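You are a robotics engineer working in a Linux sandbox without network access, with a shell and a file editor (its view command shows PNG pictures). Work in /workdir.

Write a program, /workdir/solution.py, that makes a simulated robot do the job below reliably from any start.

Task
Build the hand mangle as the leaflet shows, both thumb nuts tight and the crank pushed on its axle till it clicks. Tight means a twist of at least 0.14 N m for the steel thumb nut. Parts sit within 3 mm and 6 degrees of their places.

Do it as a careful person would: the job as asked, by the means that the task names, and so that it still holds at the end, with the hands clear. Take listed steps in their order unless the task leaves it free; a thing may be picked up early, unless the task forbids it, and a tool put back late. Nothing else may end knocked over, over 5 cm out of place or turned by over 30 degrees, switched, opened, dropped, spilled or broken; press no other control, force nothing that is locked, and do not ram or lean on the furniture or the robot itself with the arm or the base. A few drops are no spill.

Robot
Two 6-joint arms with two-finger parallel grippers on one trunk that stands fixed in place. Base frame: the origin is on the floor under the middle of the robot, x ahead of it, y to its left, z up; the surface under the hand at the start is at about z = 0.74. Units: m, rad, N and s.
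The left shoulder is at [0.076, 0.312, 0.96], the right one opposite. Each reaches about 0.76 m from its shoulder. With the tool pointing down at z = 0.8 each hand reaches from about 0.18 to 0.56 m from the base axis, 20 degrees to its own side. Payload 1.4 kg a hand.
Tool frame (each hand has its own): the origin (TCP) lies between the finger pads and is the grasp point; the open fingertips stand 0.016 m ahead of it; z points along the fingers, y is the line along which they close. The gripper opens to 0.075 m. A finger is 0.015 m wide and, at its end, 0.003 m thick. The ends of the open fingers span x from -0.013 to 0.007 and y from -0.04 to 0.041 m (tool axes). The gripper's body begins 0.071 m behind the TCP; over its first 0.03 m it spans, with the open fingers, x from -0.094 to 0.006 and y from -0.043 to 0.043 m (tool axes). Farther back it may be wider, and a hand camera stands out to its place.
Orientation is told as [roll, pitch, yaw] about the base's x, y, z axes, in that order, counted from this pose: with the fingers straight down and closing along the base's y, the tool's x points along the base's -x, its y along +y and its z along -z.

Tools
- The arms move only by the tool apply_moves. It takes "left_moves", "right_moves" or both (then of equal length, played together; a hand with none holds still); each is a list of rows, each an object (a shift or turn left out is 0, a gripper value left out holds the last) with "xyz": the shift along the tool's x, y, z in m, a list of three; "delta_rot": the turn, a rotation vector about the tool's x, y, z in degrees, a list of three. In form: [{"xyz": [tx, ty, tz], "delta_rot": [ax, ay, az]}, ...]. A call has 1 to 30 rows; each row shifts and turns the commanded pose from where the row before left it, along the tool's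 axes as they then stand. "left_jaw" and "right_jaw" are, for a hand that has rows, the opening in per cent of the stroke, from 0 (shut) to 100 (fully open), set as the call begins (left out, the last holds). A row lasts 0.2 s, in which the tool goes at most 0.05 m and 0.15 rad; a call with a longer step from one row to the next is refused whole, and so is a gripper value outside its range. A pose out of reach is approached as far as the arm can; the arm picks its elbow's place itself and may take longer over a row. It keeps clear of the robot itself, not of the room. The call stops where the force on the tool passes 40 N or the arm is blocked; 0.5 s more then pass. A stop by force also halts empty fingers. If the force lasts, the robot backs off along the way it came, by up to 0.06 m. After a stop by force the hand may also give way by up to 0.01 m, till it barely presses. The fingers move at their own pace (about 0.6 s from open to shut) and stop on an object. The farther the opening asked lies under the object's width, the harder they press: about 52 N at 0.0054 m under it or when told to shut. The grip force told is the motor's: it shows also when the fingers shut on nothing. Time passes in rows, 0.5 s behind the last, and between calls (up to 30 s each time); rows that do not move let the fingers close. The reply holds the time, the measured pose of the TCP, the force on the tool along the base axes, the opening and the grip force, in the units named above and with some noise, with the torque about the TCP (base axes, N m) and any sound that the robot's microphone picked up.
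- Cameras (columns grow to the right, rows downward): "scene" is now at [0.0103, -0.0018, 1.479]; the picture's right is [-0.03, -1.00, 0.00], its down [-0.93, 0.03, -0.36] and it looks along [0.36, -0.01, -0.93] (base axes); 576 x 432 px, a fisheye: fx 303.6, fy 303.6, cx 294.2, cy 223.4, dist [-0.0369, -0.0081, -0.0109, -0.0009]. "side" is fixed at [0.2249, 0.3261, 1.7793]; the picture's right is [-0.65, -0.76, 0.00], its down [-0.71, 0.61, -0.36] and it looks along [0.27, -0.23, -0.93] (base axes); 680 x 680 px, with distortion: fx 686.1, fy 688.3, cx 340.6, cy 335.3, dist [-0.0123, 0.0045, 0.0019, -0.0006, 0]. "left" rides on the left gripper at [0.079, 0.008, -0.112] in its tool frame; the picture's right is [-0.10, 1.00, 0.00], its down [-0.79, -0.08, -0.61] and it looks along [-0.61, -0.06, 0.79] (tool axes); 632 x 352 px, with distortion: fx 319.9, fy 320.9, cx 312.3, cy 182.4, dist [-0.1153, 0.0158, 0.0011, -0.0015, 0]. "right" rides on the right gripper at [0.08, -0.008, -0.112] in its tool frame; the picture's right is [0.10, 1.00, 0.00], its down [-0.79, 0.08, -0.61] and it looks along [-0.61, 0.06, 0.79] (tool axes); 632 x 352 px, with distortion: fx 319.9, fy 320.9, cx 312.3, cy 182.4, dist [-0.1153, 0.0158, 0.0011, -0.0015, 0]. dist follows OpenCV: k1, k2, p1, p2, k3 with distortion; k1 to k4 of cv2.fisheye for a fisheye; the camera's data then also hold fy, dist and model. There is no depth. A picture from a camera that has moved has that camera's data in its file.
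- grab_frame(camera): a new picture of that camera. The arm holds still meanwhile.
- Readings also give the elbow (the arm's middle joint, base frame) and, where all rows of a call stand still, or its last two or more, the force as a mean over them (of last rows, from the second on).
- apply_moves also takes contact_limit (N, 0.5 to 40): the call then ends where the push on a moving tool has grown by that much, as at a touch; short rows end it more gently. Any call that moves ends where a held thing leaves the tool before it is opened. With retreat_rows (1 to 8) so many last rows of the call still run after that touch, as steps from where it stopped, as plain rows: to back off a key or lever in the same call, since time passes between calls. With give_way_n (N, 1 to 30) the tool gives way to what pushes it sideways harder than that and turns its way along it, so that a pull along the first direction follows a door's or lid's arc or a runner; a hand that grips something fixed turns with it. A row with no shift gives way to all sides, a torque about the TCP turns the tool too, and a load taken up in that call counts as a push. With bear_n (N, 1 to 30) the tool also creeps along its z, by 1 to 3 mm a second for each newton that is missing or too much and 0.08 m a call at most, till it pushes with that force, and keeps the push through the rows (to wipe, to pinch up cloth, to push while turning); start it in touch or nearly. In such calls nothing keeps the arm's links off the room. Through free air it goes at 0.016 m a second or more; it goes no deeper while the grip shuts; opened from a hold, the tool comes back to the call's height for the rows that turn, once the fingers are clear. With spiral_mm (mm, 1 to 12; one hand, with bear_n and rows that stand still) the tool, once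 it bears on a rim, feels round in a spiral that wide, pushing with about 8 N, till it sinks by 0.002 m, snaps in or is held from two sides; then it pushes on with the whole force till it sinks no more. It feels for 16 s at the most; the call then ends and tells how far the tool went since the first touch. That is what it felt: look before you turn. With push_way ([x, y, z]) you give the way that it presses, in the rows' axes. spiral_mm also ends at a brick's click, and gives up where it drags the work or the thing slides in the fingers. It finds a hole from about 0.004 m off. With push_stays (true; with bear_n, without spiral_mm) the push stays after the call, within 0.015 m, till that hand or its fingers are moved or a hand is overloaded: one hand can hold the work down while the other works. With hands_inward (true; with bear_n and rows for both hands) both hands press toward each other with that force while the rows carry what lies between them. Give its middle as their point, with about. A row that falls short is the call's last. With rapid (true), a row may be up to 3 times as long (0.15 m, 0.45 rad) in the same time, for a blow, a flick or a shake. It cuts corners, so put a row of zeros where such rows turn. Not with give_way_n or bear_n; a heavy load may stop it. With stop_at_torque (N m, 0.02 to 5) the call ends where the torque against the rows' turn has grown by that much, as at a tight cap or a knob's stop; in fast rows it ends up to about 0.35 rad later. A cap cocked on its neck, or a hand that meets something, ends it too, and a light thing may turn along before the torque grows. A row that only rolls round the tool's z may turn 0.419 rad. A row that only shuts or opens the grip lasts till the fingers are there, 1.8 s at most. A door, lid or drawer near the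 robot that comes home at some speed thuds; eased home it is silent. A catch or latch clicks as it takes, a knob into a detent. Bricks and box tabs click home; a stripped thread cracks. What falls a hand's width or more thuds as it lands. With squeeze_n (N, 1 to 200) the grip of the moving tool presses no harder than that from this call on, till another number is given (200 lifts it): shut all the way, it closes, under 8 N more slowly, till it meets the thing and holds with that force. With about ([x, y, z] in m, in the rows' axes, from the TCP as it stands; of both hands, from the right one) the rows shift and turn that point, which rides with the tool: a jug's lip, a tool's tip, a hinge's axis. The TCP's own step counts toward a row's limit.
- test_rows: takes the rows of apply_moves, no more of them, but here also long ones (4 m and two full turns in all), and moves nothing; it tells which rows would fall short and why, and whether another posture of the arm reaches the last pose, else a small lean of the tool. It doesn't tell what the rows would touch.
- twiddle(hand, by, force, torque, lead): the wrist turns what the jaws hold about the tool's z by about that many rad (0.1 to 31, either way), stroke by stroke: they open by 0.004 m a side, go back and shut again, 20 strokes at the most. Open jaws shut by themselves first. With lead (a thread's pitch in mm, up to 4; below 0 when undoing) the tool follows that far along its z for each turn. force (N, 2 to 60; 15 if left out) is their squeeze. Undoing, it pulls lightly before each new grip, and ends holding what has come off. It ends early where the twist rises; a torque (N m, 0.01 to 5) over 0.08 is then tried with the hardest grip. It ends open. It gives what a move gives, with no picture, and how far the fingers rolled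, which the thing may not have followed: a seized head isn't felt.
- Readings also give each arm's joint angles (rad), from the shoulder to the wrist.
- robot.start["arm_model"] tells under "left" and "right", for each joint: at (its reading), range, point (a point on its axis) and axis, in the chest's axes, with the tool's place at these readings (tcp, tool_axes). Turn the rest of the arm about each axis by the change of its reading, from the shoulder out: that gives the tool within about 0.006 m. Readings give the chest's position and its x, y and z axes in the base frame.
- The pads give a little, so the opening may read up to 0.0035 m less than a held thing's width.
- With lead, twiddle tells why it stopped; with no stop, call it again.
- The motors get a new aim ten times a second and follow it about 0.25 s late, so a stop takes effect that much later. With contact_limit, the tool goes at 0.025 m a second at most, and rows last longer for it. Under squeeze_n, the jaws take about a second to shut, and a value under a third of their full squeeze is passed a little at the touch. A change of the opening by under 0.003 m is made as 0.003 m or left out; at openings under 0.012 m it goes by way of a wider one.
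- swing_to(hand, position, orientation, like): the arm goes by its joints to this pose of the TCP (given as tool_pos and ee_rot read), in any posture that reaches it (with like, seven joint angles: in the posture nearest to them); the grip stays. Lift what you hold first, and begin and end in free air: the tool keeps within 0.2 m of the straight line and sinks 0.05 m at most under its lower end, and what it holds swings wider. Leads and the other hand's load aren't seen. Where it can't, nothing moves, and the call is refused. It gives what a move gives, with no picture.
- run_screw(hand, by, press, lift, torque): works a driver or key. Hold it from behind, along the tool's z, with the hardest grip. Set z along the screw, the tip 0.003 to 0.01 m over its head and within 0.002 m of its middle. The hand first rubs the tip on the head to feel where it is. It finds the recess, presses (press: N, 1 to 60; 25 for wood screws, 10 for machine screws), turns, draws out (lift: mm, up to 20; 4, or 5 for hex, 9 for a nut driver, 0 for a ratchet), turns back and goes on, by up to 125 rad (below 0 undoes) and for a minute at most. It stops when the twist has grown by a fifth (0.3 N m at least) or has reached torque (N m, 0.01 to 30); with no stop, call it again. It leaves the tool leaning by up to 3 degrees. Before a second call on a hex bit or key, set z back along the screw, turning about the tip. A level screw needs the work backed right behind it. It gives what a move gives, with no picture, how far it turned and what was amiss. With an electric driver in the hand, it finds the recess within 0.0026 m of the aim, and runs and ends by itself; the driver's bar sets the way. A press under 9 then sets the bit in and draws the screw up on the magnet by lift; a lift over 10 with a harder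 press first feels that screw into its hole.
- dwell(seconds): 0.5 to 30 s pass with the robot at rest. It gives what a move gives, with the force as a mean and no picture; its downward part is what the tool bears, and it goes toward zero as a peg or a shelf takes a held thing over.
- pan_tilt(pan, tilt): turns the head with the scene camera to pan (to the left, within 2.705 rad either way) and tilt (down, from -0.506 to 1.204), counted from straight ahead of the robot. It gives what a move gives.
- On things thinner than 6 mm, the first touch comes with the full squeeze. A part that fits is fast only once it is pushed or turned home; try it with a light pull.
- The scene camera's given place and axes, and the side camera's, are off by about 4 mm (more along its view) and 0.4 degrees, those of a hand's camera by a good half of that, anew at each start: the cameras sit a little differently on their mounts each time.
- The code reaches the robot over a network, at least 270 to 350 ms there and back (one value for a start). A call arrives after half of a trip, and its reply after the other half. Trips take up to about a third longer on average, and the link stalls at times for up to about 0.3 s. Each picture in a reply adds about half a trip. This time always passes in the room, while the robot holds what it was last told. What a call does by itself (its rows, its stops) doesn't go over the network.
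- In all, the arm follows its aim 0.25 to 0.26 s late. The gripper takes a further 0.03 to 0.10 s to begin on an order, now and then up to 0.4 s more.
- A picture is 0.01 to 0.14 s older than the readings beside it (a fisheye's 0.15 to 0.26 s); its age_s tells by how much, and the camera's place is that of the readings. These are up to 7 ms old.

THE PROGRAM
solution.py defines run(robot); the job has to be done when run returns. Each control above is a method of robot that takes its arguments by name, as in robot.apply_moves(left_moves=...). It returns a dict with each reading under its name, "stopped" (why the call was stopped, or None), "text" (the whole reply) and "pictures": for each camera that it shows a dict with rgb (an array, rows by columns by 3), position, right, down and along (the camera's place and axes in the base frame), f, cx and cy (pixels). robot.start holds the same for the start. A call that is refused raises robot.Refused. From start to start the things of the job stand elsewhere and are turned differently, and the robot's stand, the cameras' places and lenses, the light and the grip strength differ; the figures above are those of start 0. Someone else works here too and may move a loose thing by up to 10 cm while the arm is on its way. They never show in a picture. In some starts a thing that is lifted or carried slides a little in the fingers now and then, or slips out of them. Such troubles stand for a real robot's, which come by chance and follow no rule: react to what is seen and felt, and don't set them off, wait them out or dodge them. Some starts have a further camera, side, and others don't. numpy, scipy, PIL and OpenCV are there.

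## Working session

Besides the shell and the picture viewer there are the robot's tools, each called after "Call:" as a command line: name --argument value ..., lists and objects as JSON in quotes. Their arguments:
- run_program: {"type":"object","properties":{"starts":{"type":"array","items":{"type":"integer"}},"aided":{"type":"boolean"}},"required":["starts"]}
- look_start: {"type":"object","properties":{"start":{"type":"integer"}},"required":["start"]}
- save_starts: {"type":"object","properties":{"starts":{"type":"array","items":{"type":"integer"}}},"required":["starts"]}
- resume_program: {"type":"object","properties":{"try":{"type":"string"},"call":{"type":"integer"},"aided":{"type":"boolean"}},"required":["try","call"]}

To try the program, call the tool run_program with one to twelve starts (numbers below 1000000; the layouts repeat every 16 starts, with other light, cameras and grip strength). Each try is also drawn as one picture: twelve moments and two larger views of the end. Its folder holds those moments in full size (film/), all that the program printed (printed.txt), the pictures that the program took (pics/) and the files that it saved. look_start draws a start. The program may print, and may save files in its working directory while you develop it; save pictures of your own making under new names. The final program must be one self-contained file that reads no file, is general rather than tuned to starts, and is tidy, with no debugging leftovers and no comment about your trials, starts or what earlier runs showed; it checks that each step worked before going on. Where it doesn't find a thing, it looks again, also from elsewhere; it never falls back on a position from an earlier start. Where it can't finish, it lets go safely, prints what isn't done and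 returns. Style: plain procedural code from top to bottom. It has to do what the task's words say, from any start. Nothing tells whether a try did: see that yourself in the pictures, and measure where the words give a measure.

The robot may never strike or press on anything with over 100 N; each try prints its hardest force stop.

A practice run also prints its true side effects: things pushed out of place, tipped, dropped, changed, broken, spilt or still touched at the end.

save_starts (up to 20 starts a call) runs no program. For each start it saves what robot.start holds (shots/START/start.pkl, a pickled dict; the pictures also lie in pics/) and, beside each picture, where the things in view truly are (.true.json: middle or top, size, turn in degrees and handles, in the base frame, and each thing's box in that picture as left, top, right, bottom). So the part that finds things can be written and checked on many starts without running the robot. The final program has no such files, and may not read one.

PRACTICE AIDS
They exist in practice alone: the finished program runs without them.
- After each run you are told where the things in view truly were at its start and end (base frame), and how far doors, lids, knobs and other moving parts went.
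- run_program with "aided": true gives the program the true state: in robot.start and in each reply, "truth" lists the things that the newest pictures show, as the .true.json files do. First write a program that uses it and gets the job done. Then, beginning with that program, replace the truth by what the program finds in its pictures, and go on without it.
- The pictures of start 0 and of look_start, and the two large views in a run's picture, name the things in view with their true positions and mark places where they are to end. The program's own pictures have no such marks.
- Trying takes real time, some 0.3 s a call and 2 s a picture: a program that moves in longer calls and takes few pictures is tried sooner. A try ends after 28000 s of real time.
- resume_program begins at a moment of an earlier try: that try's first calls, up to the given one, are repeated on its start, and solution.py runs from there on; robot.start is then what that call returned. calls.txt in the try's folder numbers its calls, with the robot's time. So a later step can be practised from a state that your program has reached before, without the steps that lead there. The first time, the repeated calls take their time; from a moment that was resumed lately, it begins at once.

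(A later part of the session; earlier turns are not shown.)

```bash
cd /workdir; cat src/d_seeing.py; cat dev/harness.py dev/x_second.py
```

```text
# ---------------------------------------------------------------- fitting shapes to a picture's edges

FINGER_NAMES = ('finger_1', 'finger_2')


def project(pic, P):
    """Points in the camera's frame to pixels."""
    z = np.maximum(P[..., 2], 1e-3)
    x, y, d = P[..., 0] / z, P[..., 1] / z, pic['dist']
    r2 = x * x + y * y
    if pic['model'] == 'fisheye':
        r = np.sqrt(r2) + 1e-9
        t = np.arctan(r)
        s = t * np.polyval([d[3], d[2], d[1], d[0], 1], t * t) / r
        u, v = x * s, y * s
    else:
        r2 = np.minimum(r2, 2.5)
        s = 1 + r2 * (d[0] + r2 * (d[1] + r2 * d[4]))
        u, v = x * s + 2 * d[2] * x * y + d[3] * (r2 + 2 * x * x), y * s + d[2] * (r2 + 2 * y * y) + 2 * d[3] * x * y
    return np.stack([pic['f'] * u + pic['cx'], pic['fy'] * v + pic['cy']], -1)


def in_picture(pic, P, border=3):
    uv, size = project(pic, P), np.array(pic['rgb'].shape[1::-1])
    return (P[..., 2] > .02) & ((uv > border) & (uv < size - 1 - border)).all(-1)


def sample(image, uv):
    flat = uv.reshape(-1, 2).astype(np.float32)
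    padded = np.vstack([flat, np.zeros((1000 - len(flat) % 1000, 2), np.float32)]).reshape(-1, 1000, 2)
    values = cv2.remap(image, padded, None, cv2.INTER_LINEAR, borderMode=cv2.BORDER_REPLICATE)
    return values.reshape(padded.size // 2, -1)[:len(flat)].reshape(*uv.shape[:-1], *image.shape[2:])


def camera(pic, X=None):
    X, hand = world['X'] if X is None else X, pic['hand']
    if 'view' in pic:
        return pic['view']
    if hand:
        return tool(hand, X=X) @ arms[hand]['eye'] @ twist(X[..., SLOT[hand, 'eye']])
    return stand(X) @ pic['read'] @ twist(X[..., SLOT['head']])


def camera_on(pic, carrier, X):
    """The camera's pose on the board (carrier None) or in a hand's tool."""
    if carrier is None:
        return camera(pic, X)
    if carrier == pic['hand']:
        return arms[carrier]['eye'] @ twist(X[..., SLOT[carrier, 'eye']])
    return inv(tool(carrier, X=X)) @ camera(pic, X)


def carrier_of(pic, name):
    return pic['hand'] if name in FINGER_NAMES else things[name]['hand'] if name in things else None


def bodies(pic, X=None):
    """All that a picture may show: name -> (shape, pose in the camera's frame)."""
    X, hand = world['X'] if X is None else X, pic['hand']
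    seen = {carrier: inv(camera_on(pic, carrier, X)) for carrier in {None, hand, *(thing['hand'] for thing in things.values())}}
    out = {'board': (SHAPES['board'], seen[None])}
    if hand:
        out.update(palm=(PALM, seen[hand]), trunk=(TRUNK, seen[None] @ stand(X)))
        out.update({name: (FINGERS[s], seen[hand] @ shift(EY * s * pic['opening'] / 2)) for name, s in zip(FINGER_NAMES, BOTH)})
    out.update({('arm', k): (body, seen[None] @ T) for k, (body, T) in enumerate(pic['other_arm'])})
    out.update({name: (shape_of(name), seen[None] @ T) for name, T in lost().items()})
    out.update({name: (shape_of(name), seen[thing['hand']] @ own_pose(name, X)) for name, thing in things.items()})
    return out


def hidden(P, posed):
    """Which points (camera's frame) lie behind one of the posed shapes."""
    distance = np.linalg.norm(P, axis=1)
    rays, out = P / distance[:, None], np.zeros(len(P), bool)
    for body, M in posed:
        for c in body['pieces']:
            mid = move(M, c['mid'])
            near = np.flatnonzero(~out & (mid @ mid - (rays @ mid) ** 2 < c['radius'] ** 2))
            if len(near):
                normals = c['planes'][:, :3] @ M[:3, :3].T
                slope = rays[near] @ normals.T
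                t = (normals @ M[:3, 3] - c['planes'][:, 3] - 8e-5) / np.where(np.abs(slope) < 1e-9, 1e-9, slope)
                enter, leave = np.where(slope < 0, t, 0).max(1), np.where(slope >= 0, t, 9).min(1)
                out[near[enter < np.minimum(leave, distance[near])]] = True
    return out


def facing_edges(body, eye):
    """The edge points that face an eye (shape's frame)."""
    E = body['edges']
    ray = unit(eye - E[:, :3])
    a, b = (ray * E[:, 6:9]).sum(1), (ray * E[:, 9:12]).sum(1)
    low, high = np.minimum(a, b), np.maximum(a, b)
    return np.flatnonzero(np.choose(E[:, 13].astype(int), [(high > 0) & ((low < 0) | (low > .08)), low > 0, a > .2, a * b < 0]))


def edge_weight(E, eye):
    """An outline counts for more than an edge between two faces in view."""
    ray = eye - E[:, :3]
    return E[:, 12] * np.where(np.minimum((ray * E[:, 6:9]).sum(1), (ray * E[:, 9:12]).sum(1)) > 0, .5, 1)


def lit(upward):
    """Glossy steel stands out where it faces up; elsewhere it mirrors what it lies on."""
    return np.clip(.15 + 2 * upward, .15, 1)


def visible_edges(pic, posed, names):
    found = {}
    for name in names:
        body, M = posed[name]
        i = facing_edges(body, inv(M)[:3, 3])
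        C = move(M, body['edges'][i, :3])
        inside = in_picture(pic, C)
        found[name] = i[inside], C[inside]
    covered = hidden(np.vstack([C for i, C in found.values()]), posed.values())
    parts = np.split(covered, np.cumsum([len(i) for i, C in found.values()]))
    return {name: i[~part] for (name, (i, C)), part in zip(found.items(), parts) if (~part).sum() > 5}


def edge_geometry(pic, body, M, i):
    """For edge points: pixel, normal in the picture, how a twist of the shape moves them along it, and weight."""
    E = body['edges'][i]
    C = move(M, E[:, :3])
    uv = project(pic, C)
    D = np.stack([project(pic, C + 1e-5 * M[:3, k]) - uv for k in range(3)], 2) / 1e-5
    tangent = np.einsum('nij,nj->ni', D, E[:, 3:6])
    normal = unit(tangent)[:, ::-1] * [1, -1]
    g = np.einsum('ni,nij->nj', normal, D)
    weight = edge_weight(E, inv(M)[:3, 3]) * np.minimum(np.linalg.norm(tangent, axis=1) * E[:, 14] / 3, 1)
    weight *= lit(unit(E[:, 6:9] + E[:, 9:12]) @ (pic['up'] @ M[:3, :3]) + 2 * (1 - E[:, 15]))
    return uv, normal, np.c_[g, np.cross(E[:, :3], g)], weight


def find_edges(pic, uv, normal, reach):
    """The offset along the normal to the likeliest edge within reach pixels, and how sure it is."""
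    s = np.arange(-reach - 1.5, reach + 1.6, .5)
    across = np.array([-1.2, 0, 1.2])[:, None] * (normal[:, ::-1] * [1, -1])[:, None, None]
    line = sample(np.float32(pic['rgb']), uv[:, None, None] + s[:, None, None] * normal[:, None, None] + across).mean(2)
    step = np.linalg.norm(line[:, 3:] - line[:, :-3], axis=2)
    contrast = step / np.sqrt((line[:, 3:] + line[:, :-3]).mean(2) / 2 + 20)
    s = (s[3:] + s[:-3]) / 2
    peak = (step[:, 1:-1] >= step[:, :-2]) & (step[:, 1:-1] > step[:, 2:])
    score = peak * np.sqrt(contrast[:, 1:-1]) * np.exp(-(s[1:-1] / reach) ** 2)
    rows, k = np.arange(len(uv)), score.argmax(1) + 1
    sure = np.clip((contrast[rows, k] - .35) / 1.5, 0, 1) * peak.any(1)
    # an edge's true place shows in the light itself, not in the picture's gamma-coded values
    light = (line + 8) ** 2
    step = np.linalg.norm(light[:, 3:] - light[:, :-3], axis=2)
    near = (k[:, None] + [-1, 0, 1]).clip(1, len(s) - 2)
    k = near[rows, step[rows[:, None], near].argmax(1)]
    a, b, c = step[rows, k - 1], step[rows, k], step[rows, k + 1]
    return s[k] + (.25 * (a - c) / np.minimum(a - 2 * b + c, -1e-6)).clip(-.5, .5), sure


def edge_terms(pic, body, M, i, reach):
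    uv, normal, J, weight = edge_geometry(pic, body, M, i)
    # edges that run a rarer way say more about whether the shape is there
    common = (normal @ ((normal.T * weight) @ normal) * normal).sum(1) / (weight.sum() + 1e-9)
    return (J, *find_edges(pic, uv, normal, reach), weight, weight / (common + .15))


def edge_evidence(terms, x, reach):
    """Robust normal equations of edge terms at the twist x, and the share of the edges that is matched."""
    J, offset, sure, weight, share = terms
    miss = offset - J @ x
    w = sure * weight / (1 + (miss * 4 / reach) ** 2) ** 2 / (reach / 2) ** 2
    return J.T @ (J * w[:, None]), J.T @ (w * offset), share @ ((sure > .12) * np.exp(-(miss / .8) ** 2)) / (share.sum() + 1e-9)


def insight(pic, name):
    """How much a picture can tell about a thing's twist."""
    posed = bodies(pic)
    seen = visible_edges(pic, posed, [name])
    if not seen:
        return np.zeros((6, 6))
    uv, normal, J, weight = edge_geometry(pic, *posed[name], seen[name])
    return J.T @ (J * weight[:, None])


def camera_slopes(pic, carrier, X):
    """How the camera's twist on a carrier depends on the state."""
    keys = ['stand', 'head'] + [(hand, term) for hand in {pic['hand'], carrier} - {None} for term in ARM_TERMS]
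    used, slopes = np.concatenate([SLOT[key] for key in keys]), np.zeros((6, len(X)))
    slopes[:, used] = untwist(inv(camera_on(pic, carrier, X)) @ camera_on(pic, carrier, X + np.eye(len(X))[used] * 1e-6)).T / 1e-6
    return slopes


def fit_all(pic, X, names, reaches):
    """One iterated update of the filter, begun at X. Returns state, information and (match, amount) per thing."""
    prior = np.linalg.inv(world['P'])
    slopes = {carrier: camera_slopes(pic, carrier, X) for carrier in {carrier_of(pic, name) for name in names}}
    H, matches = prior, {}
    for k, reach in enumerate(reaches):
        posed, blocks = bodies(pic, X), {}
        if k % 2 == 0:
            seen = visible_edges(pic, posed, names)
        for name, i in seen.items():
            body, M = posed[name]
            A = -adjoint(inv(M)) @ slopes[carrier_of(pic, name)]
            if name in things:
                A[:, SLOT[name]] += np.eye(6)
            # no shape is exact, so no picture pins it down better than this
            slack = .3 if name in FINGER_NAMES else .15
            blocks[name] = edge_terms(pic, body, M, i, reach), A, np.diag(spread(slack, slack / body['radius']) ** 2)
        dx = np.zeros(len(X))
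        for _ in range(3):
            H, g = prior.copy(), prior @ (world['X'] - X)
            for name, (terms, A, noise) in blocks.items():
                h, b, match = edge_evidence(terms, A @ dx, reach)
                soften = np.linalg.inv(np.eye(6) + h @ noise)
                H += A.T @ soften @ h @ A
                g += A.T @ soften @ b
                matches[name] = match, terms[3].sum()
            dx = np.linalg.solve(H, g)
        X = X + dx
    return X, H, matches


def edge_maps(pic):
    """For eight directions: how clearly each pixel is on an edge that runs that way (up to 127)."""
    if 'maps' not in pic:
        smooth = cv2.GaussianBlur(np.float32(pic['rgb']), (0, 0), .8)
        gx, gy = cv2.Sobel(smooth, -1, 1, 0) / 5.3, cv2.Sobel(smooth, -1, 0, 1) / 5.3
        xx, xy, yy = (gx * gx).sum(2), (gx * gy).sum(2), (gy * gy).sum(2)
        strength = np.clip((np.sqrt((xx + yy) / (smooth.mean(2) + 20)) - .3) / 1.2, 0, 1)
        angle = .5 * np.arctan2(2 * xy, xx - yy)
        pic['maps'] = np.stack([np.uint8(127 * strength * np.cos(angle - k * np.pi / 8) ** 8 + .5) for k in range(8)])
    return pic['maps']


def widened(pic, size):
    """The edge maps made size pixels lenient, with clutter counting against them and an empty border."""
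    if ('wide', size) not in pic:
        wide = np.stack([cv2.GaussianBlur(cv2.dilate(m, np.ones((size, size))), (0, 0), size * .3) for m in edge_maps(pic)])
        pic['wide', size] = np.pad(np.int8(wide) - np.int8(.7 * wide.mean(0) + .5), ((0, 0), (1, 1), (1, 1)))
    return pic['wide', size]


def support(maps, bins, uv, weights=None):
    """The mean of the maps at the pixels, between -1 and 1."""
    u, v = np.moveaxis((uv + 1.5).astype(np.int32), -1, 0)
    return np.average(maps[bins, v.clip(0, maps.shape[1] - 1), u.clip(0, maps.shape[2] - 1)], -1, weights) / 127


def direction_bins(normal):
    return np.round(np.arctan2(normal[..., 1], normal[..., 0]) / np.pi * 8).astype(int) % 8


def peaks(score, places, apart, count):
    """The indices of the best scores whose places lie apart."""
    score, best = score.astype(float), []
    while len(best) < count and score.max() > -np.inf:
        best.append(score.argmax())
        score[(np.abs(places - places[best[-1]]) <= apart).all(1)] = -np.inf
    return best


def likely_views(pic, names, doubt, count):
    """Twists of the camera, drawn from its doubt and bred toward those under which the shapes' edges are found."""
    posed = bodies(pic)
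    seen = visible_edges(pic, posed, names)
    if not seen:
        return np.zeros((1, 6))
    rows = []
    for name, i in seen.items():
        body, M = posed[name]
        uv, normal, J, weight = edge_geometry(pic, body, M, i)
        rows.append(np.c_[move(M, body['edges'][i, :3]), J @ adjoint(inv(M)), direction_bins(normal), weight])
    rows = np.vstack(rows)
    rows = rows[np.searchsorted(np.cumsum(rows[:, 10]), np.linspace(0, rows[:, 10].sum(), 252)[1:-1])]
    C, J, bins = rows[:, :3], rows[:, 3:9], rows[:, 9].astype(int)
    rng, firmness = np.random.default_rng(0), np.linalg.inv(doubt)
    trials = rng.normal(size=(count, 6)) @ np.linalg.cholesky(doubt).T * 1.2
    for width in (11, 9, 7, 5, 5, 3):
        maps = widened(pic, width)
        score = np.concatenate([support(maps, bins, project(pic, move(batch, C)))
                                for batch in np.array_split(inv(twist(trials)), len(trials) // 300 + 1)])
        score -= .002 * (trials @ firmness * trials).sum(1)
        best = trials[peaks(score, trials @ np.linalg.cholesky(J.T @ J / len(J) + 1e-3 * firmness), width / 5, 25)]
        step = np.linalg.cholesky(np.linalg.inv(J.T @ J / len(J) / (width / 4) ** 2 + 2 * firmness))
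        trials = np.vstack([best, np.repeat(best, 40, 0) + rng.normal(size=(40 * len(best), 6)) @ step.T])
    return best[:4]


def agreement(matches, names, caution=10):
    """How well, and on how many edges, the named shapes agree with a picture."""
    rows = [matches[name] for name in names if name in matches]
    amount = sum(n for m, n in rows)
    return sum(m * n for m, n in rows) / (amount + caution + 1e-9), amount


def update(pic, names, guides, search=0):
    """Fits the filter to a picture. With search, it first tries so many views for the shapes named as guides.
    Returns the state, its covariance, the matches and the guides' agreement."""
    starts, reaches, P = [world['X']], (5, 4, 3, 2, 1.5, 1.5), world['P']
    if search:
        A = camera_slopes(pic, carrier_of(pic, guides[0]), world['X'])
        doubt = A @ P @ A.T + np.diag(spread(.1, .1) ** 2)
        starts = world['X'] + likely_views(pic, guides, doubt, search) @ np.linalg.solve(doubt, A @ P)
    X, H, matches = max((fit_all(pic, X, names, reaches) for X in starts), key=lambda fit: agreement(fit[2], guides))
    wrong = [name for name, (match, amount) in matches.items() if match < .25 and name in things and name != 'base']
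    if wrong:
        X, H, rest = fit_all(pic, X, [name for name in names if name not in wrong], (2, 1.5))
        matches.update(rest)
    P = np.linalg.inv(H)
    return X, (P + P.T) / 2, matches, agreement(matches, [name for name in guides if name not in wrong])


def take_picture(robot, name):
    hand = name if name in SIDE else None
    pic = dict(robot.grab_frame(camera=name)['pictures'][name], hand=hand, other_arm=[], matches={})
    pic.update(read=read_camera(pic), up=read_camera(pic)[2, :3])
    if hand:
        pic.update(opening=arms[hand]['opening'], other_arm=arm_bodies(OTHER[hand]))
    for hand, arm in arms.items():
        # an arm's unexplained error fades into a new one as the arm moves
        kept, i = np.exp(-np.linalg.norm(arm['q'] - arm['seen_at']) / .6 - .02), SLOT[hand, 'drift']
        world['X'][i] *= kept
        world['P'][i] *= kept
        world['P'][:, i] *= kept
        loosen((hand, 'drift'), np.array(ARM_TERMS['drift'][1]) * 1e-3 * np.sqrt(1 - kept ** 2))
        arm['seen_at'] = arm['q']
    loosen('stand', np.array([.1, .1, 0, 0, 0, .3]) * 1e-3)
    jolt(.1)
    for thing in things.keys() - {'base'}:
        loosen(thing, spread(.1, 1))
    return pic


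def digest(pic, search=0):
    """Learns from a picture, searching more widely if it does not show what was expected."""
    hand = pic['hand']
    pic.pop('view', None)
    if hand and not arms[hand]['sighted']:
        X, P, matches, (match, amount) = update(pic, FINGER_NAMES, FINGER_NAMES, 1500)
        if match > .5:
            world.update(X=X, P=P)
            arms[hand]['sighted'] = True
    names = ['board'] + [name for name in bodies(pic) if name in things]
    guides = ['board'] + [name for name in names[1:] if not things[name]['hand']]
    A = camera_slopes(pic, None, world['X'])
    unsure = np.diag(A @ world['P'] @ A.T)[3:].max() > .008 ** 2
    X, P, matches, (match, amount) = update(pic, names, guides, search or 4000 * unsure)
    if match < .5 and amount > 80 and hand:
        calm = world['P'].copy()
        loosen('stand', np.array([12, 12, 0, 0, 0, 25]) * 1e-3)
        loosen((hand, 'zero'), spread(8, 15))
        wider = update(pic, names, guides, 4000)
        if wider[3][0] > match + .1:
            X, P, matches, (match, amount) = wider
        world['P'] = calm
    pic.update(matches=matches, match=match, sound=match > .35 or amount <= 80)
    if pic['sound']:
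        world.update(X=X, P=P)
    pic['view'] = camera(pic)
    return pic




# ================= dev harness (never in the final program)
import pickle, copy, time as _time, os, json, traceback
np.set_printoptions(precision=1, suppress=True, linewidth=200)
TimeUp = type('TimeUp', (Exception,), {})
DEV = dict(began=_time.time(), minutes=108, calls=0, time=0, log=None, truth=None)


def _state():
    return dict(world=world, things=things, arms=arms)


def record(kind, **data):
    if DEV['log'] is None:
        DEV['log'] = open('log.pkl', 'wb')
    pickle.dump(dict(kind=kind, call=DEV['calls'], time=DEV['time'], **data), DEV['log'])
    DEV['log'].flush()


class Spy:
    def __init__(self, robot):
        self.robot, self.start, self.Refused = robot, robot.start, robot.Refused
        record('start', reply=robot.start)

    def __getattr__(self, name):
        def call(**k):
            if _time.time() - DEV['began'] > DEV['minutes'] * 60:
                say('OUT OF TIME')
                raise TimeUp()
            r = getattr(self.robot, name)(**k)
            DEV['calls'] += 1
            DEV['time'] = r.get('time', DEV['time'])
            if name == 'grab_frame':
                DEV['truth'] = r.get('truth')
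                for t in DEV['truth'] or []:
                    if t['name'] == 'pressure bar' and abs(t['centre'][2] - .766) < .0015 and 'bar' in things and not things['bar']['hand'] and not DEV.get('bar_moved'):
                        DEV['board'] = shift(t['centre']) @ turn(EZ, ((t['yaw'] + 180) % 180 - 90) * DEG) @ at(190, 10, -15)
            DEV['bar_moved'] = DEV.get('bar_moved') or 'bar' in things and things['bar']['hand']
            if name == 'grab_frame':
                record('picture', reply=r, state=_state(), camera=k['camera'])
            else:
                record('move', name=name, reply=r, aims={h: a['aim'] for h, a in arms.items()},
                       options={a: b for a, b in k.items() if not a.endswith('_moves')},
                       rows={a: b for a, b in k.items() if a.endswith('_moves')})
            if r.get('heard'):
                say('HEARD', r['heard'])
            DEV['reply'] = r if name != 'grab_frame' else DEV.get('reply')
            if 'stop_at_torque' in k:
                DEV['twist'] = r
            if name == 'apply_moves' and 'out of reach' in r['text']:
                say('SHORT', [l for l in r['text'].split('\n') if 'out of reach' in l][0][:150])
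            if r.get('stopped'):
                say('STOPPED', name, r['stopped'])
            return r
        return call


def say(*a):
    print(f"[{DEV['calls']} {DEV['time']:.0f}s]", *a, file=open("say.txt", "a"))


TRUE_NAMES = dict(pan='drip pan', frame='side frame', lower_bearing='lower bearing', upper_bearing='upper bearing', buffer='rubber buffer',
                  lower_roller='lower roller', upper_roller='upper roller', bar='pressure bar', apron='feed apron', nut='steel thumb nut', crank='mangle crank')


def true_of(name):
    """the nearest true thing of that kind, in the board's frame"""
    T = DEV['truth'] or []
    if 'board' not in DEV or name not in things:
        return None
    c = [(move(inv(DEV['board']), np.array(t['centre'])), t) for t in T if t['name'] == TRUE_NAMES.get(KINDS[name])]
    if not c:
        return None
    p, t = min(c, key=lambda o: np.linalg.norm(o[0] - middle(name)))
    return f"true {p * 1e3} yaw {t['yaw']} tilt {t['tilt']} est-true {(middle(name) - p) * 1e3}"


def _watch(name, after):
    inner = globals()[name]

    def outer(*a, **k):
        try:
            r = inner(*a, **k)
        except Stopped as e:
            if not getattr(e, 'said', False):
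                say('Stopped in', name, e)
                e.said = True
            raise
        try:
            after(r, *a, **k)
        except Exception as e:
            say('watch failed', name, repr(e))
        return r
    globals()[name] = outer


def _lateral(name, step, plan):
    T = seating(name, step, plan)
    m = miss(plan['hand'], T, leading_points(name, T))
    return m.mean(0) * 1e3, round(np.linalg.norm(np.cross(m, way_in(KINDS[name])), axis=1).max() * 1e3, 1)


def _lean(T):
    return round(np.degrees(np.arccos(np.clip(-T[2, 2], -1, 1))))


_watch('find', lambda r, robot, name: say('find', name, r, r and middle(name) * 1e3, true_of(name)))
_watch('direct_plan', lambda p, name, step, later=None: say('PLAN', step, name, p['hand'], 'score %.2f/%.2f' % (p['score'], p['ideal']), 'w %.0f' % (p['width'] * 1e3), 'drop', p['drop'], 'lean', _lean(own_pose(name) @ p['take']), _lean(p['goal'])))
_watch('staging_plan', lambda p, name, step, later=None: say('STAGE', name, middle(name) * 1e3, 'up', own_pose(name)[2, :3], p and (p['hand'], float(round(p['score'], 1)), p['rest'][:3, 3] * 1e3, p['rest'][2, :3], _lean(own_pose(name) @ p['take']), _lean(p['goal']))))
_watch('come_to', lambda r, robot, hand, name, plan: r or say(' come_to failed', name, name in things and middle(name) * 1e3))
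_watch('pick', lambda r, robot, name, plan: say(' pick', r, 'o %.1f' % (arms[plan['hand']]['opening'] * 1e3)))
_watch('lay_down', lambda r, robot, name, plan: say(' laid', name in things and middle(name) * 1e3, true_of(name)))
_watch('retrace', lambda r, pics, name, sigma, least=.15, rating=0: r[1] > least and say(' retrace', name, np.array(r) * 10))
_watch('vantage', lambda r, hand, name, *a: say(' vantage', hand, '%.1f' % r[0]))
_watch('check_grip', lambda r, robot, name, eyes: r or say(' grip looks wrong', true_of(name)))
_watch('line_up', lambda r, robot, name, step, plan, nudge: say(' lined', nudge * 1e3, *_lateral(name, step, plan), [round(float(p['matches'].get(name, (0, 0))[0]), 2) for p in album[-2:]], true_of(name)))
_watch('sink', lambda r, robot, name, step, plan, end: say(' sink %.1f' % (r * 1e3), *_lateral(name, step, plan)))
_watch('release', lambda r, robot, name, step, plan: say(' RELEASE', name, r, r and round(displacement(name) * 1e3, 1), true_of(name)))
_watch('drag_board', lambda r, robot, goal, tol: say('DRAG', r, board_error(goal) * 1e3, untwist(inv(stand())) * 1e3, DEV.get('board', np.eye(4))[:3, 3] * 1e3))
_watch('haul', lambda r, robot, grips, step, forces: say(' haul', np.array(list(forces.values())), *[miss(h, grips[h], PINCH_AT * EZ) * 1e3 for h in SIDE], untwist(inv(stand()))[[0, 1, 5]] * 1e3, [_lean(tool(h)) for h in SIDE]))
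_watch('sits', lambda r, robot, name, eyes, sigma: r or say(' does not sit', name, round(displacement(name) * 1e3, 1), middle(name) * 1e3, true_of(name)))
_watch('make_room', lambda r, robot, side: say(' room', side, true_of('upper_roller')))
_watch('poke', lambda T, robot, hand, point, way, force: say(' poke', hand, miss(hand, T, TIP) * 1e3, T[:3, 2] * 10))
_watch('play_together', lambda r, robot, paths: 'crank' in built_in() and not DEV.get('homing') and say(' push', *[np.r_[move(tool(h), TIP) * 1e3, r[h + '_contact_force']] for h in SIDE]))
_watch('press_crank', lambda r, robot: say('PRESS', r))
_watch('wind', lambda r, robot, hand, centre, sense: say(' wind', sense, 'roll %.2f' % arms[hand]['q'][5], (middle(held(hand)) - centre) * 1e3))
_watch('tighten', lambda r, robot, name: say('TIGHTEN', name, r, true_of(name), true_of('bar')))
_watch('stroke', lambda r, robot, hand, name, fine: say(' stroke', int(fine), r, 'tq', np.array(DEV['twist'][hand + '_torque']) * 100, 'F', np.array(DEV['twist'][hand + '_contact_force']), 'o %.1f' % (DEV['twist'][hand + '_opening'] * 1e3), 'h %.1f' % (nut_height(name) * 1e3), true_of(name)))
_watch('slide_in', lambda r, robot, name, step, plan: say(' slid in %.1f' % (gap_left(name, step, plan) * 1e3), *_lateral(name, step, plan)))
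_watch('putting_plan', lambda p, name: say(' putting', name, p['rest'][:3, 3] * 1e3, p['rest'][2, :3]))
_watch('check_below', lambda r, robot, step: say(' checked below', step, len(built_in())))
_watch('try_step', lambda *a: None)
_watch('gather', lambda *a: None)
_watch('free_hands', lambda *a: say('freed'))


RESUME = None


def mark(what, **data):
    import resource
    say('MARK', what, data.get('step', ''), 'real %.0f cpu %.0f MB %.0f' % (_time.time() - DEV['began'], _time.process_time(), resource.getrusage(0).ru_maxrss / 1024))
    record('mark', state=_state(), what=what, dev={k: DEV[k] for k in ('board', 'bar_moved') if k in DEV}, **data)


def resume():
    for k, v in RESUME['state'].items():
        globals()[k].clear()
        globals()[k].update(v)
    DEV.update(RESUME['dev'], calls=RESUME['call'])
    return RESUME


_drag_board, _run, _next_job, _persist = drag_board, run, next_job, persist


def drag_board(robot, goal, tolerance):
    DEV['homing'] = goal is not WORK
    mark('drag' if goal is WORK else 'home', step=0 if goal is WORK else 99)
    r = _drag_board(robot, goal, tolerance)
    robot.grab_frame(camera='scene')
    return r


def next_job():
    job = _next_job()
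    mark('step', step=job and (job[2:] or ('press',))[0])
    return job


def persist(robot, attempts, action, *arguments):
    def told(*a):
        try:
            return action(*a)
        except (LookupError, ValueError):
            say('TROUBLE', traceback.format_exc()[-700:])
            raise
        except robot.Refused as e:
            say('REFUSED', str(e)[:300])
            raise
    return _persist(robot, attempts, told, *arguments)


_prepare = prepare


def prepare(robot):
    if RESUME:
        R = resume()
        return None if R['what'] != 'drag' or persist(robot, 3, drag_board, WORK, .006) else 'drag'
    return _prepare(robot)


def run(robot):
    try:
        _run(Spy(robot))
        mark('end')
    except TimeUp:
        print('time up', len(built_in()))
    except Exception:
        say(traceback.format_exc())
        print('crash', traceback.format_exc()[-200:])
        if DEV.get('mock'):
            raise
```

```bash
cd /workdir; cat src/b_shapes.py; cat dev/t_drop.py dev/t_p.py dev/odd.sh dev/s.sh
```

```text
# ---------------------------------------------------------------- shapes, made of convex pieces

GLOSSY = ('steel', 'grey')


def hull(points, colour, blunt=0):
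    """A convex piece. The edges of a blunt one are rounded and count for less in a picture."""
    V = np.array(points, float) * MM
    H = ConvexHull(V)
    planes, face = np.unique(H.equations.round(7) + 0., axis=0, return_inverse=True)
    edges = [(*V[np.delete(corners, k)], planes[face[i], :3], planes[face[j], :3])
             for i, corners in enumerate(H.simplices) for k, j in enumerate(H.neighbors[i])
             if i < j and planes[face[i], :3] @ planes[face[j], :3] < 0.9999]
    V = V[H.vertices]
    mid = (V.min(0) + V.max(0)) / 2
    return dict(V=V, planes=planes, edges=edges, colour=colour, blunt=blunt, faces=H.points[H.simplices],
                mid=mid, radius=np.linalg.norm(V - mid, axis=1).max())


def box(x, y, z, colour, blunt=0):
    return hull(grid(x, y, z), colour, blunt)


def circle(r, h, centre=(0, 0), axis=2, n=28):
    a = np.arange(n) * 2 * np.pi / n
    return np.roll(np.c_[centre[0] + r * np.cos(a), centre[1] + r * np.sin(a), np.full(n, h)], axis + 1, axis=1)


def rod(profile, colour, centre=(0, 0), axis=2):
    return hull(np.vstack([circle(r, h, centre, axis) for r, h in profile]), colour)


def outside(pieces, P):
    """How far the points P lie outside the pieces, at least."""
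    return np.min([(P @ c['planes'][:, :3].T + c['planes'][:, 3]).max(-1) for c in pieces], axis=0)


def shape(pieces, holes=(), step=3):
    """Pieces with points along their edges. A row of 'edges' holds place, direction, the two faces' normals,
    weight, sort (0 a corner, 1 a crease, 2 the rim of a hole, 3 a line on a round surface), spacing and gloss."""
    rows = []
    for c in pieces:
        for a, b, m, n in c['edges']:
            length = np.linalg.norm(b - a)
            count = max(1, round(min(length / MM / step, 6 + length / MM / step / 2)))
            rows += [np.r_[a + (t + .5) / count * (b - a), (b - a) / length, m, n, 1 / (1 + c['blunt']),
                           3 * (m @ n > .93), length / count, c['colour'] in GLOSSY] for t in range(count)]
    E = np.array(rows)
    out, side = unit(E[:, 6:9] + E[:, 9:12]), unit(E[:, 6:9] - E[:, 9:12])
    over, left, right = (outside(pieces, E[:, :3] + 2e-4 * d) < 0 for d in (out, side, -side))
    crease = over & (left != right) & (E[:, 13] == 0)
    E[crease, 13] = 1
    E = E[crease | ~(over | left | right)]
    for r, h, centre, axis, sign in holes:
        C = circle(r, h, centre, axis, 16) * MM
        normal, outward = np.eye(3)[axis] * sign, unit(C - C.mean(0))
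        E = np.vstack([E, np.c_[C, np.cross(normal, outward), [normal] * 16, -outward, [[1, 2, r * MM * .4, 0]] * 16]])
    V = np.vstack([c['V'] for c in pieces])
    mid = (V.min(0) + V.max(0)) / 2
    return dict(pieces=pieces, edges=E, V=V, mid=mid, radius=np.linalg.norm(V - mid, axis=1).max())


def skin(pieces, step):
    """Points all over the pieces' surfaces, about step mm apart."""
    P = [c['V'] for c in pieces]
    for corners in np.concatenate([c['faces'] for c in pieces]):
        n = int(np.linalg.norm(corners - np.roll(corners, 1, 0), axis=1).max() / MM / step * 2) + 1
        w = grid(np.arange(n + 1), np.arange(n + 1))
        w = w[w.sum(1) <= n] / n
        P.append(np.c_[w, 1 - w.sum(1)] @ corners)
    P = np.vstack(P)
    P = P[outside(pieces, P) > -1e-5]
    P = P[np.argsort(-np.linalg.norm(P - P.mean(0), axis=1))]
    return P[np.unique(np.floor(P / MM / step + .5), axis=0, return_index=True)[1]]


BOTH = (1, -1)
BOARD_X, BOARD_Y, TABLE_X, TABLE_Z = (-249, 99), (-384.5, 361.3), -285, -11
FRAME_JIGS, ROLLER_JIGS, APRON_JIG, BAR_JIG = (-20, 55), (341, 277), -255, (-190, -10)
STUD_X, STUD_Y, STUD_TOP, BASE_TOP, FRAME_TOP, SOCKET_X = 17.5, 97, 160, 22, 116, -55


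def board_shape():
    P = [box(BOARD_X, BOARD_Y, (TABLE_Z, 0), 'brown')]
    for s in BOTH:
        P += [box((x + 9 * s, x + 15.8 * s), (171, 219), (0, 12), 'wood') for x in FRAME_JIGS]
        P += [box((-65 + 52 * e, -65 + 68 * e), (y + 16.4 * s, y + 21.3 * s), (0, 8), 'wood')
              for y in ROLLER_JIGS for e in BOTH]
        P += [box((-15 + 61 * s, -15 + 68.6 * s), (-30, 30), (0, 7), 'wood'),
              box((-45, 15), (131.2 * s, 138.7 * s), (0, 7), 'wood'),
              box((-35, 35), (APRON_JIG + 6.6 * s, APRON_JIG + 13.4 * s), (0, 12.2), 'wood')]
    return shape(P, step=4)


def base_shape():
    P = [box((-75, 44), (-129, 129), (0, BASE_TOP), 'wood', 9)]
    for s in BOTH:
        P += [hull([(x, STUD_Y * s + e * y, BASE_TOP + z) for x in (-27, 27)
                    for y, z in ((8.6, 0), (14, 0), (14, 6), (10.4, 6), (8.6, 3))], 'green', 1) for e in BOTH]
        P += [box((28.8 * s, 31.5 * s), (-50, 50), (BASE_TOP, 27), 'wood', 1),
              box((SOCKET_X + 6.7 * s, SOCKET_X + 12.9 * s), (-58, 58), (BASE_TOP, 36), 'wood'),
              box((SOCKET_X - 6.7, SOCKET_X + 6.7), (50.7 * s, 58 * s), (BASE_TOP, 36), 'wood'),
              rod([(3, BASE_TOP), (3.1, STUD_TOP - 2), (1.8, STUD_TOP)], 'steel', (STUD_X * s, STUD_Y * s))]
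    return shape(P)


def frame_shape():
    P = [box((7.2 * s, 28 * s), (-7.8, 7.8), (0, 94), 'green') for s in BOTH]
    return shape(P + [box((-7.2, 7.2), (-7.8, 7.8), (0, 22), 'green')], [(3.7, 94, (STUD_X, 0), 2, 1)], 2)


def bearing_shape(colour, upper):
    """An H of two flanges and a web with a V groove; the upper one is upside down and has a pin."""
    P = []
    cheek = ((13, 0), (9.8, 0), (8.5, 3), (8.5, 15.7), (9.8, 18.7), (13, 18.7))
    for s in BOTH:
        parts = [[(s * x, y, z) for y in (-13, 13) for x, z in ((0, 0), (5.3, 0), (6.6, 3), (6.6, 18.7), (0, 12.1))]]
        parts += [[(s * x, e * y, z) for y, z in cheek for x in (13, 6.6 if z else 5.3)] for e in BOTH]
        P += [hull([(x, y, 18.7 - z if upper else z) for x, y, z in part], colour) for part in parts]
    if upper:
        P.append(rod([(4, 18.7), (4, 25.7), (2.5, 27.7)], colour))
    return shape(P, step=1.5)


def roller_shape(colour, long_end):
    return shape([rod([(17, -83), (17, 83)], colour, axis=1)] +
                 [rod([(6, 83 * s), (6, (end - 1.5) * s), (4.5, end * s)], 'steel', axis=1)
                  for s, end in ((1, 115), (-1, long_end))], step=2.5)


def pan_shape():
    P = [box((-26.2, 26.2), (-79.2, 79.2), (0, 1.5), 'grey')]
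    corner = ((26.2, 76.8), (27.8, 76.8), (26.6, 79.6), (23.8, 80.8), (23.8, 79.2))
    for s in BOTH:
        P += [box((26.2 * s, 27.8 * s), (-76.8, 76.8), (0, 18), 'grey'), box((-23.8, 23.8), (79.2 * s, 80.8 * s), (0, 18), 'grey')]
        P += [hull([(s * x, e * y, z) for x, y in corner for z in (0, 18)], 'grey', 3) for e in BOTH]
    return shape(P)


def finger_shape(s):
    knuckle = [(x, s * y, -11) for x in (-26, 6.5) for y in (0, 7.5)]
    tip = [(x, s * y, 16) for x in (-6.5, 6.5) for y in (0, 2.8)]
    root = [(x, s * y, z) for x in (-72, 6.5) for y in (4.4, 25) for z in (-53, -62)]
    return shape([hull(tip + knuckle, 'black'), hull(knuckle + root, 'black', 3)])


SHAPES = dict(
    board=board_shape(), base=base_shape(), frame=frame_shape(), pan=pan_shape(),
    lower_bearing=bearing_shape('brass', False), upper_bearing=bearing_shape('black', True),
    lower_roller=roller_shape('cream', 115), upper_roller=roller_shape('blue', 138),
    buffer=shape([rod([(8.9, 0), (10.1, 6), (10.1, 10), (8.9, 16)], 'red')],
                 [(4.6, 16, (0, 0), 2, 1), (4.6, 0, (0, 0), 2, -1)], 1.5),
    bar=shape([box((-27, 27), (-112, 112), (0, 14), 'wood')],
              [(3.8, 14, (STUD_X * s, STUD_Y * s), 2, 1) for s in BOTH]),
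    nut=shape([rod([(6, 0), (6, 6)], 'steel'), rod([(12, 6), (12, 17)], 'steel')],
              [(3.3, 17, (0, 0), 2, 1), (3.3, 0, (0, 0), 2, -1)], 1.5),
    apron=shape([box((-6, 6), (-50, 50), (0, 47.5), 'wood'), box((-19.7, 19.7), (-74.7, 74.7), (47.5, 55.7), 'wood', 1)]),
    crank=shape([rod([(12, 0), (12, -21)], 'red', axis=1), box((-11.6, 11.6), (-18.4, -11.7), (-71.4, -9.6), 'red', 1),
                 rod([(12, -18.4), (12, -58), (10, -60)], 'wood', (-60, 0), 1)], [(7.6, 0, (0, 0), 1, 1)], 2))
FINGERS = {s: finger_shape(s) for s in BOTH}
PALM = shape([box((-94, 8), (-48, 48), (-101, -64), 'black')], step=50)
WRIST = shape([rod([(40, -101), (52, -150), (52, -260)], 'black', (-44, 0)), box((0, 100), (-18, 18), (-140, -104), 'black')], step=900)
FOREARM = shape([hull([(x, y, x / 4 + z) for x in (-40, 290) for y in (-48, 48) for z in (-55, 55)], 'white')], step=900)
HAND_ZONE = shape([box((-130, 135), (-88, 88), (-290, -65), 'white'),
                   hull([*grid((-130, 45), (-88, 88), [-65]), *grid((-40, 40), (-70, 70), [45])], 'white')], step=900)
LEAFLET = hull([(x + z * .25, y, z) for x in (122, 300) for y in (-290, 330) for z in (-11, 320)], 'white')
ROOM = shape([box((-280, 900), (-900, 900), (-60, TABLE_Z), 'wood'), LEAFLET,
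              box((-280, 400), (-900, -500), (-11, 45), 'white')], step=900)
UNKNOWN = shape([box((-290, 120), (-460, 400), (-11, 35), 'white')], step=900)
APRON_ZONE = shape([box((-23, 23), (-78, 78), (0, 59), 'wood')], step=900)
TRUNK = shape([box((-200, 170), (-440, 440), (787, 864), 'black'), box((-200, 70), (-80, 80), (0, 1600), 'black')] +
              [box((0, 116), (252 * s, 348 * s), (840, 1010), 'black') for s in BOTH], step=900)


"""planning only: a part lies in a random resting pose at a random place; does it get to its seat? t_drop.py count kinds..."""
import sys,time;sys.path.insert(0,'/workdir/dev')
import sol,mock,pickle,copy,logs
from sol import *
np.set_printoptions(precision=0,suppress=True,linewidth=200)
out=[]
def lay_down(robot,name,p):
    put(name,p['rest'],spread(1,5));out.append('%s>%d,%d(%.1f)r%d'%(name[:7],*(middle(name)[:2]*1e3),p['score'],p['label'][1]))
def pick(robot,name,plan): return True
def release(robot,name,step,plan):
    T=plan['goal']@inv(plan['grasp']);put(name,T,spread(1,5),seat=inv(own_pose('base'))@T);out.append('[%.1f]'%plan['score']);return True
def drag(robot,goal,tol): world['stand']=goal;return True
def doubt(name): out.append('DOUBT');raise KeyboardInterrupt
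def rake(robot,name,plan):
    put(name,shift(plan['way']*plan['run'])@own_pose(name),spread(1,5));out.append('rake>%d,%d'%tuple(middle(name)[:2]*1e3))
yes=lambda *a,**k:True
class R: Refused=ZeroDivisionError
for k,v in dict(lay_down=lay_down,rake=rake,pick=pick,insert=yes,release=release,drag_board=drag,make_room=yes,start_thread=yes,play=yes,survey=yes,find_board=yes,check_below=yes,doubt=doubt,clear_away=yes,TROUBLES=(ZeroDivisionError,)).items(): setattr(sol,k,v)
def state(): return copy.deepcopy(dict(world=world,things=things,arms=arms))
import os
if not os.path.exists('/tmp/states.pkl'):
    S={}
    for s in (0,3,7,10,13):
        begin(pickle.load(open(f'/workdir/shots/{s}/start.pkl','rb')));mock.lay_out(sol,s);prepare(R)
        for step in range(16):
            S[s,step]=state();persist(R,6,try_step,step)
    pickle.dump(S,open('/tmp/states.pkl','wb'))
S=pickle.load(open('/tmp/states.pkl','rb'))
def stable(kind):
    from scipy.spatial import Delaunay
    V=SHAPES[kind]['V'];H=ConvexHull(V);P=skin(SHAPES[kind]['pieces'],2);c=P.mean(0);o=[];w=[]
    for n in np.unique(H.equations.round(4),axis=0):
        T=grounded(kind,bend(unit(n[:3]+1e-6),-EZ));Q=move(T,V);Q=Q[Q[:,2]<3e-4];C=move(T,c)
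        m=((Q-C)@turns(EZ,24)[:,:3,0].T).max(0)
        if m.min()>.04*C[2]: o.append(T);w.append(np.prod(np.arctan(np.sort(m)[[0,11]]/C[2])))
    return o,np.array(w)/sum(w)
for kind in sys.argv[2:]:
    rng=np.random.default_rng(1);poses,w=stable(kind);ok=0;n=0
    while n<int(sys.argv[1]):
        s=rng.choice([0,3,7,10,13]);step=rng.choice([i for i,(k,_) in enumerate(SEATS) if k==kind]);logs.restore(S[s,step]);world['staged'].clear()
        name=next_part(R,step);Tr=poses[rng.choice(len(w),p=w)]
        p=(middle(name)+rng.random()*(SEATS[step][1][:3,3]-middle(name))+rng.normal(size=3)*.05)*[1,1,0]
        T=shift(p)@turn(EZ,rng.uniform(0,7))@shift(-move(Tr,SHAPES[kind]['mid'])*[1,1,0])@Tr
        g=ground_gaps(move(T,SKIN[kind])*[1,1,0])
        if g.max()-g.min()>1e-4: continue
        T=shift(-g.min()*EZ)@T
        if clearance(at(z=1)@T,balls(SKIN[kind],0),surroundings([name]))<0: continue
        n+=1;put(name,T,spread(1,5));out.clear();t=time.time();m=middle(name)*1e3
        try: r=persist(R,6,try_step,step)
        except KeyboardInterrupt: r=False
        ok+=r
        if not r or os.environ.get('V'): print(' ',kind,s,step,m,Tr[2,:3]*10,r,' '.join(out),'%.0fs'%(time.time()-t),flush=True)
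    print(kind,ok,'/',n,flush=True)
"""state of a run at a call, for planning tests"""
import sys,logs,sol,time
from sol import *
np.set_printoptions(precision=2,suppress=True,linewidth=200)
def at_call(run,start,call):
    L=logs.read(run,start,call,call-60);begin(L[0]['reply'])
    r=[r for r in L if r['kind'] in('picture','mark') and r['call']<=call][-1];logs.restore(r['state']);return L
def tell():
    print({n:(middle(n)[:2]*1e3).round().astype(int).tolist() for n in loose()})
#!/bin/bash
# odd.sh run [starts]: the anomalies of a run
r=$1; shift
for d in $( [ $# -gt 0 ] && for s in $@; do echo /workdir/runs/${r}_start$s; done || ls -d /workdir/runs/${r}_start*); do
echo -n "== ${d##*start}: "
awk '{c=substr($1,2)} /PLAN/{n=$5} /STAGE/{n=$4; if($NF=="None") o("noStage")} 
function o(w){k=w"("n")"; if(k==last){m++}else{if(m>1)printf "x%d",m; printf " %s:%s",c,k; last=k; m=1}}
/come_to failed/{o("come"); cf=1; next} /pick False/{if(!cf)o("pickF" $NF)} /pick /{cf=0} /Stopped in/{o("STOP-"$5"-"$NF)} /RELEASE.*False/{o("relF")} /TROUBLE/{o("TROUBLE")} /REFUSED/{o("REFUSED")} /laid False/{o("laidF")} /find .* False False/{o("findF")} /TIGHTEN.*False/{o("tightF")} /PRESS False/{o("pressF")} /DRAG False/{o("dragF")} /lined/{L++} /RELEASE/{if(L>2)printf " %s:lined%d(%s)",c,L,n; L=0} /OUT OF TIME/{o("TIME")} END{if(m>1)printf "x%d",m; print " end",$2}' $d/say.txt | sed -E 's/_bearing_/B/g; s/_roller/R/g; s/lower/l/g; s/upper/u/g; s/STOP-/!/g' | cut -c1-900
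done
#!/bin/bash
# s.sh run start [from-call]
grep -v -E "haul|vantage|MARK|retrace|\] find .* True" /workdir/runs/$1_start$2/say.txt | awk -v a=${3:-0} '{n=substr($1,2)+0; if (n>=a) print}' | sed -E 's/np\.float64//g; s/array//g; s/ +/ /g; s/\[ /[/g; s/ \]/]/g' | sed -E "s/ \(the readings.*|; the commanded.*//; s/est-true/e/; s/lined \[0. 0. 0.\]/lined/" | uniq -f2 | cut -c1-200
```

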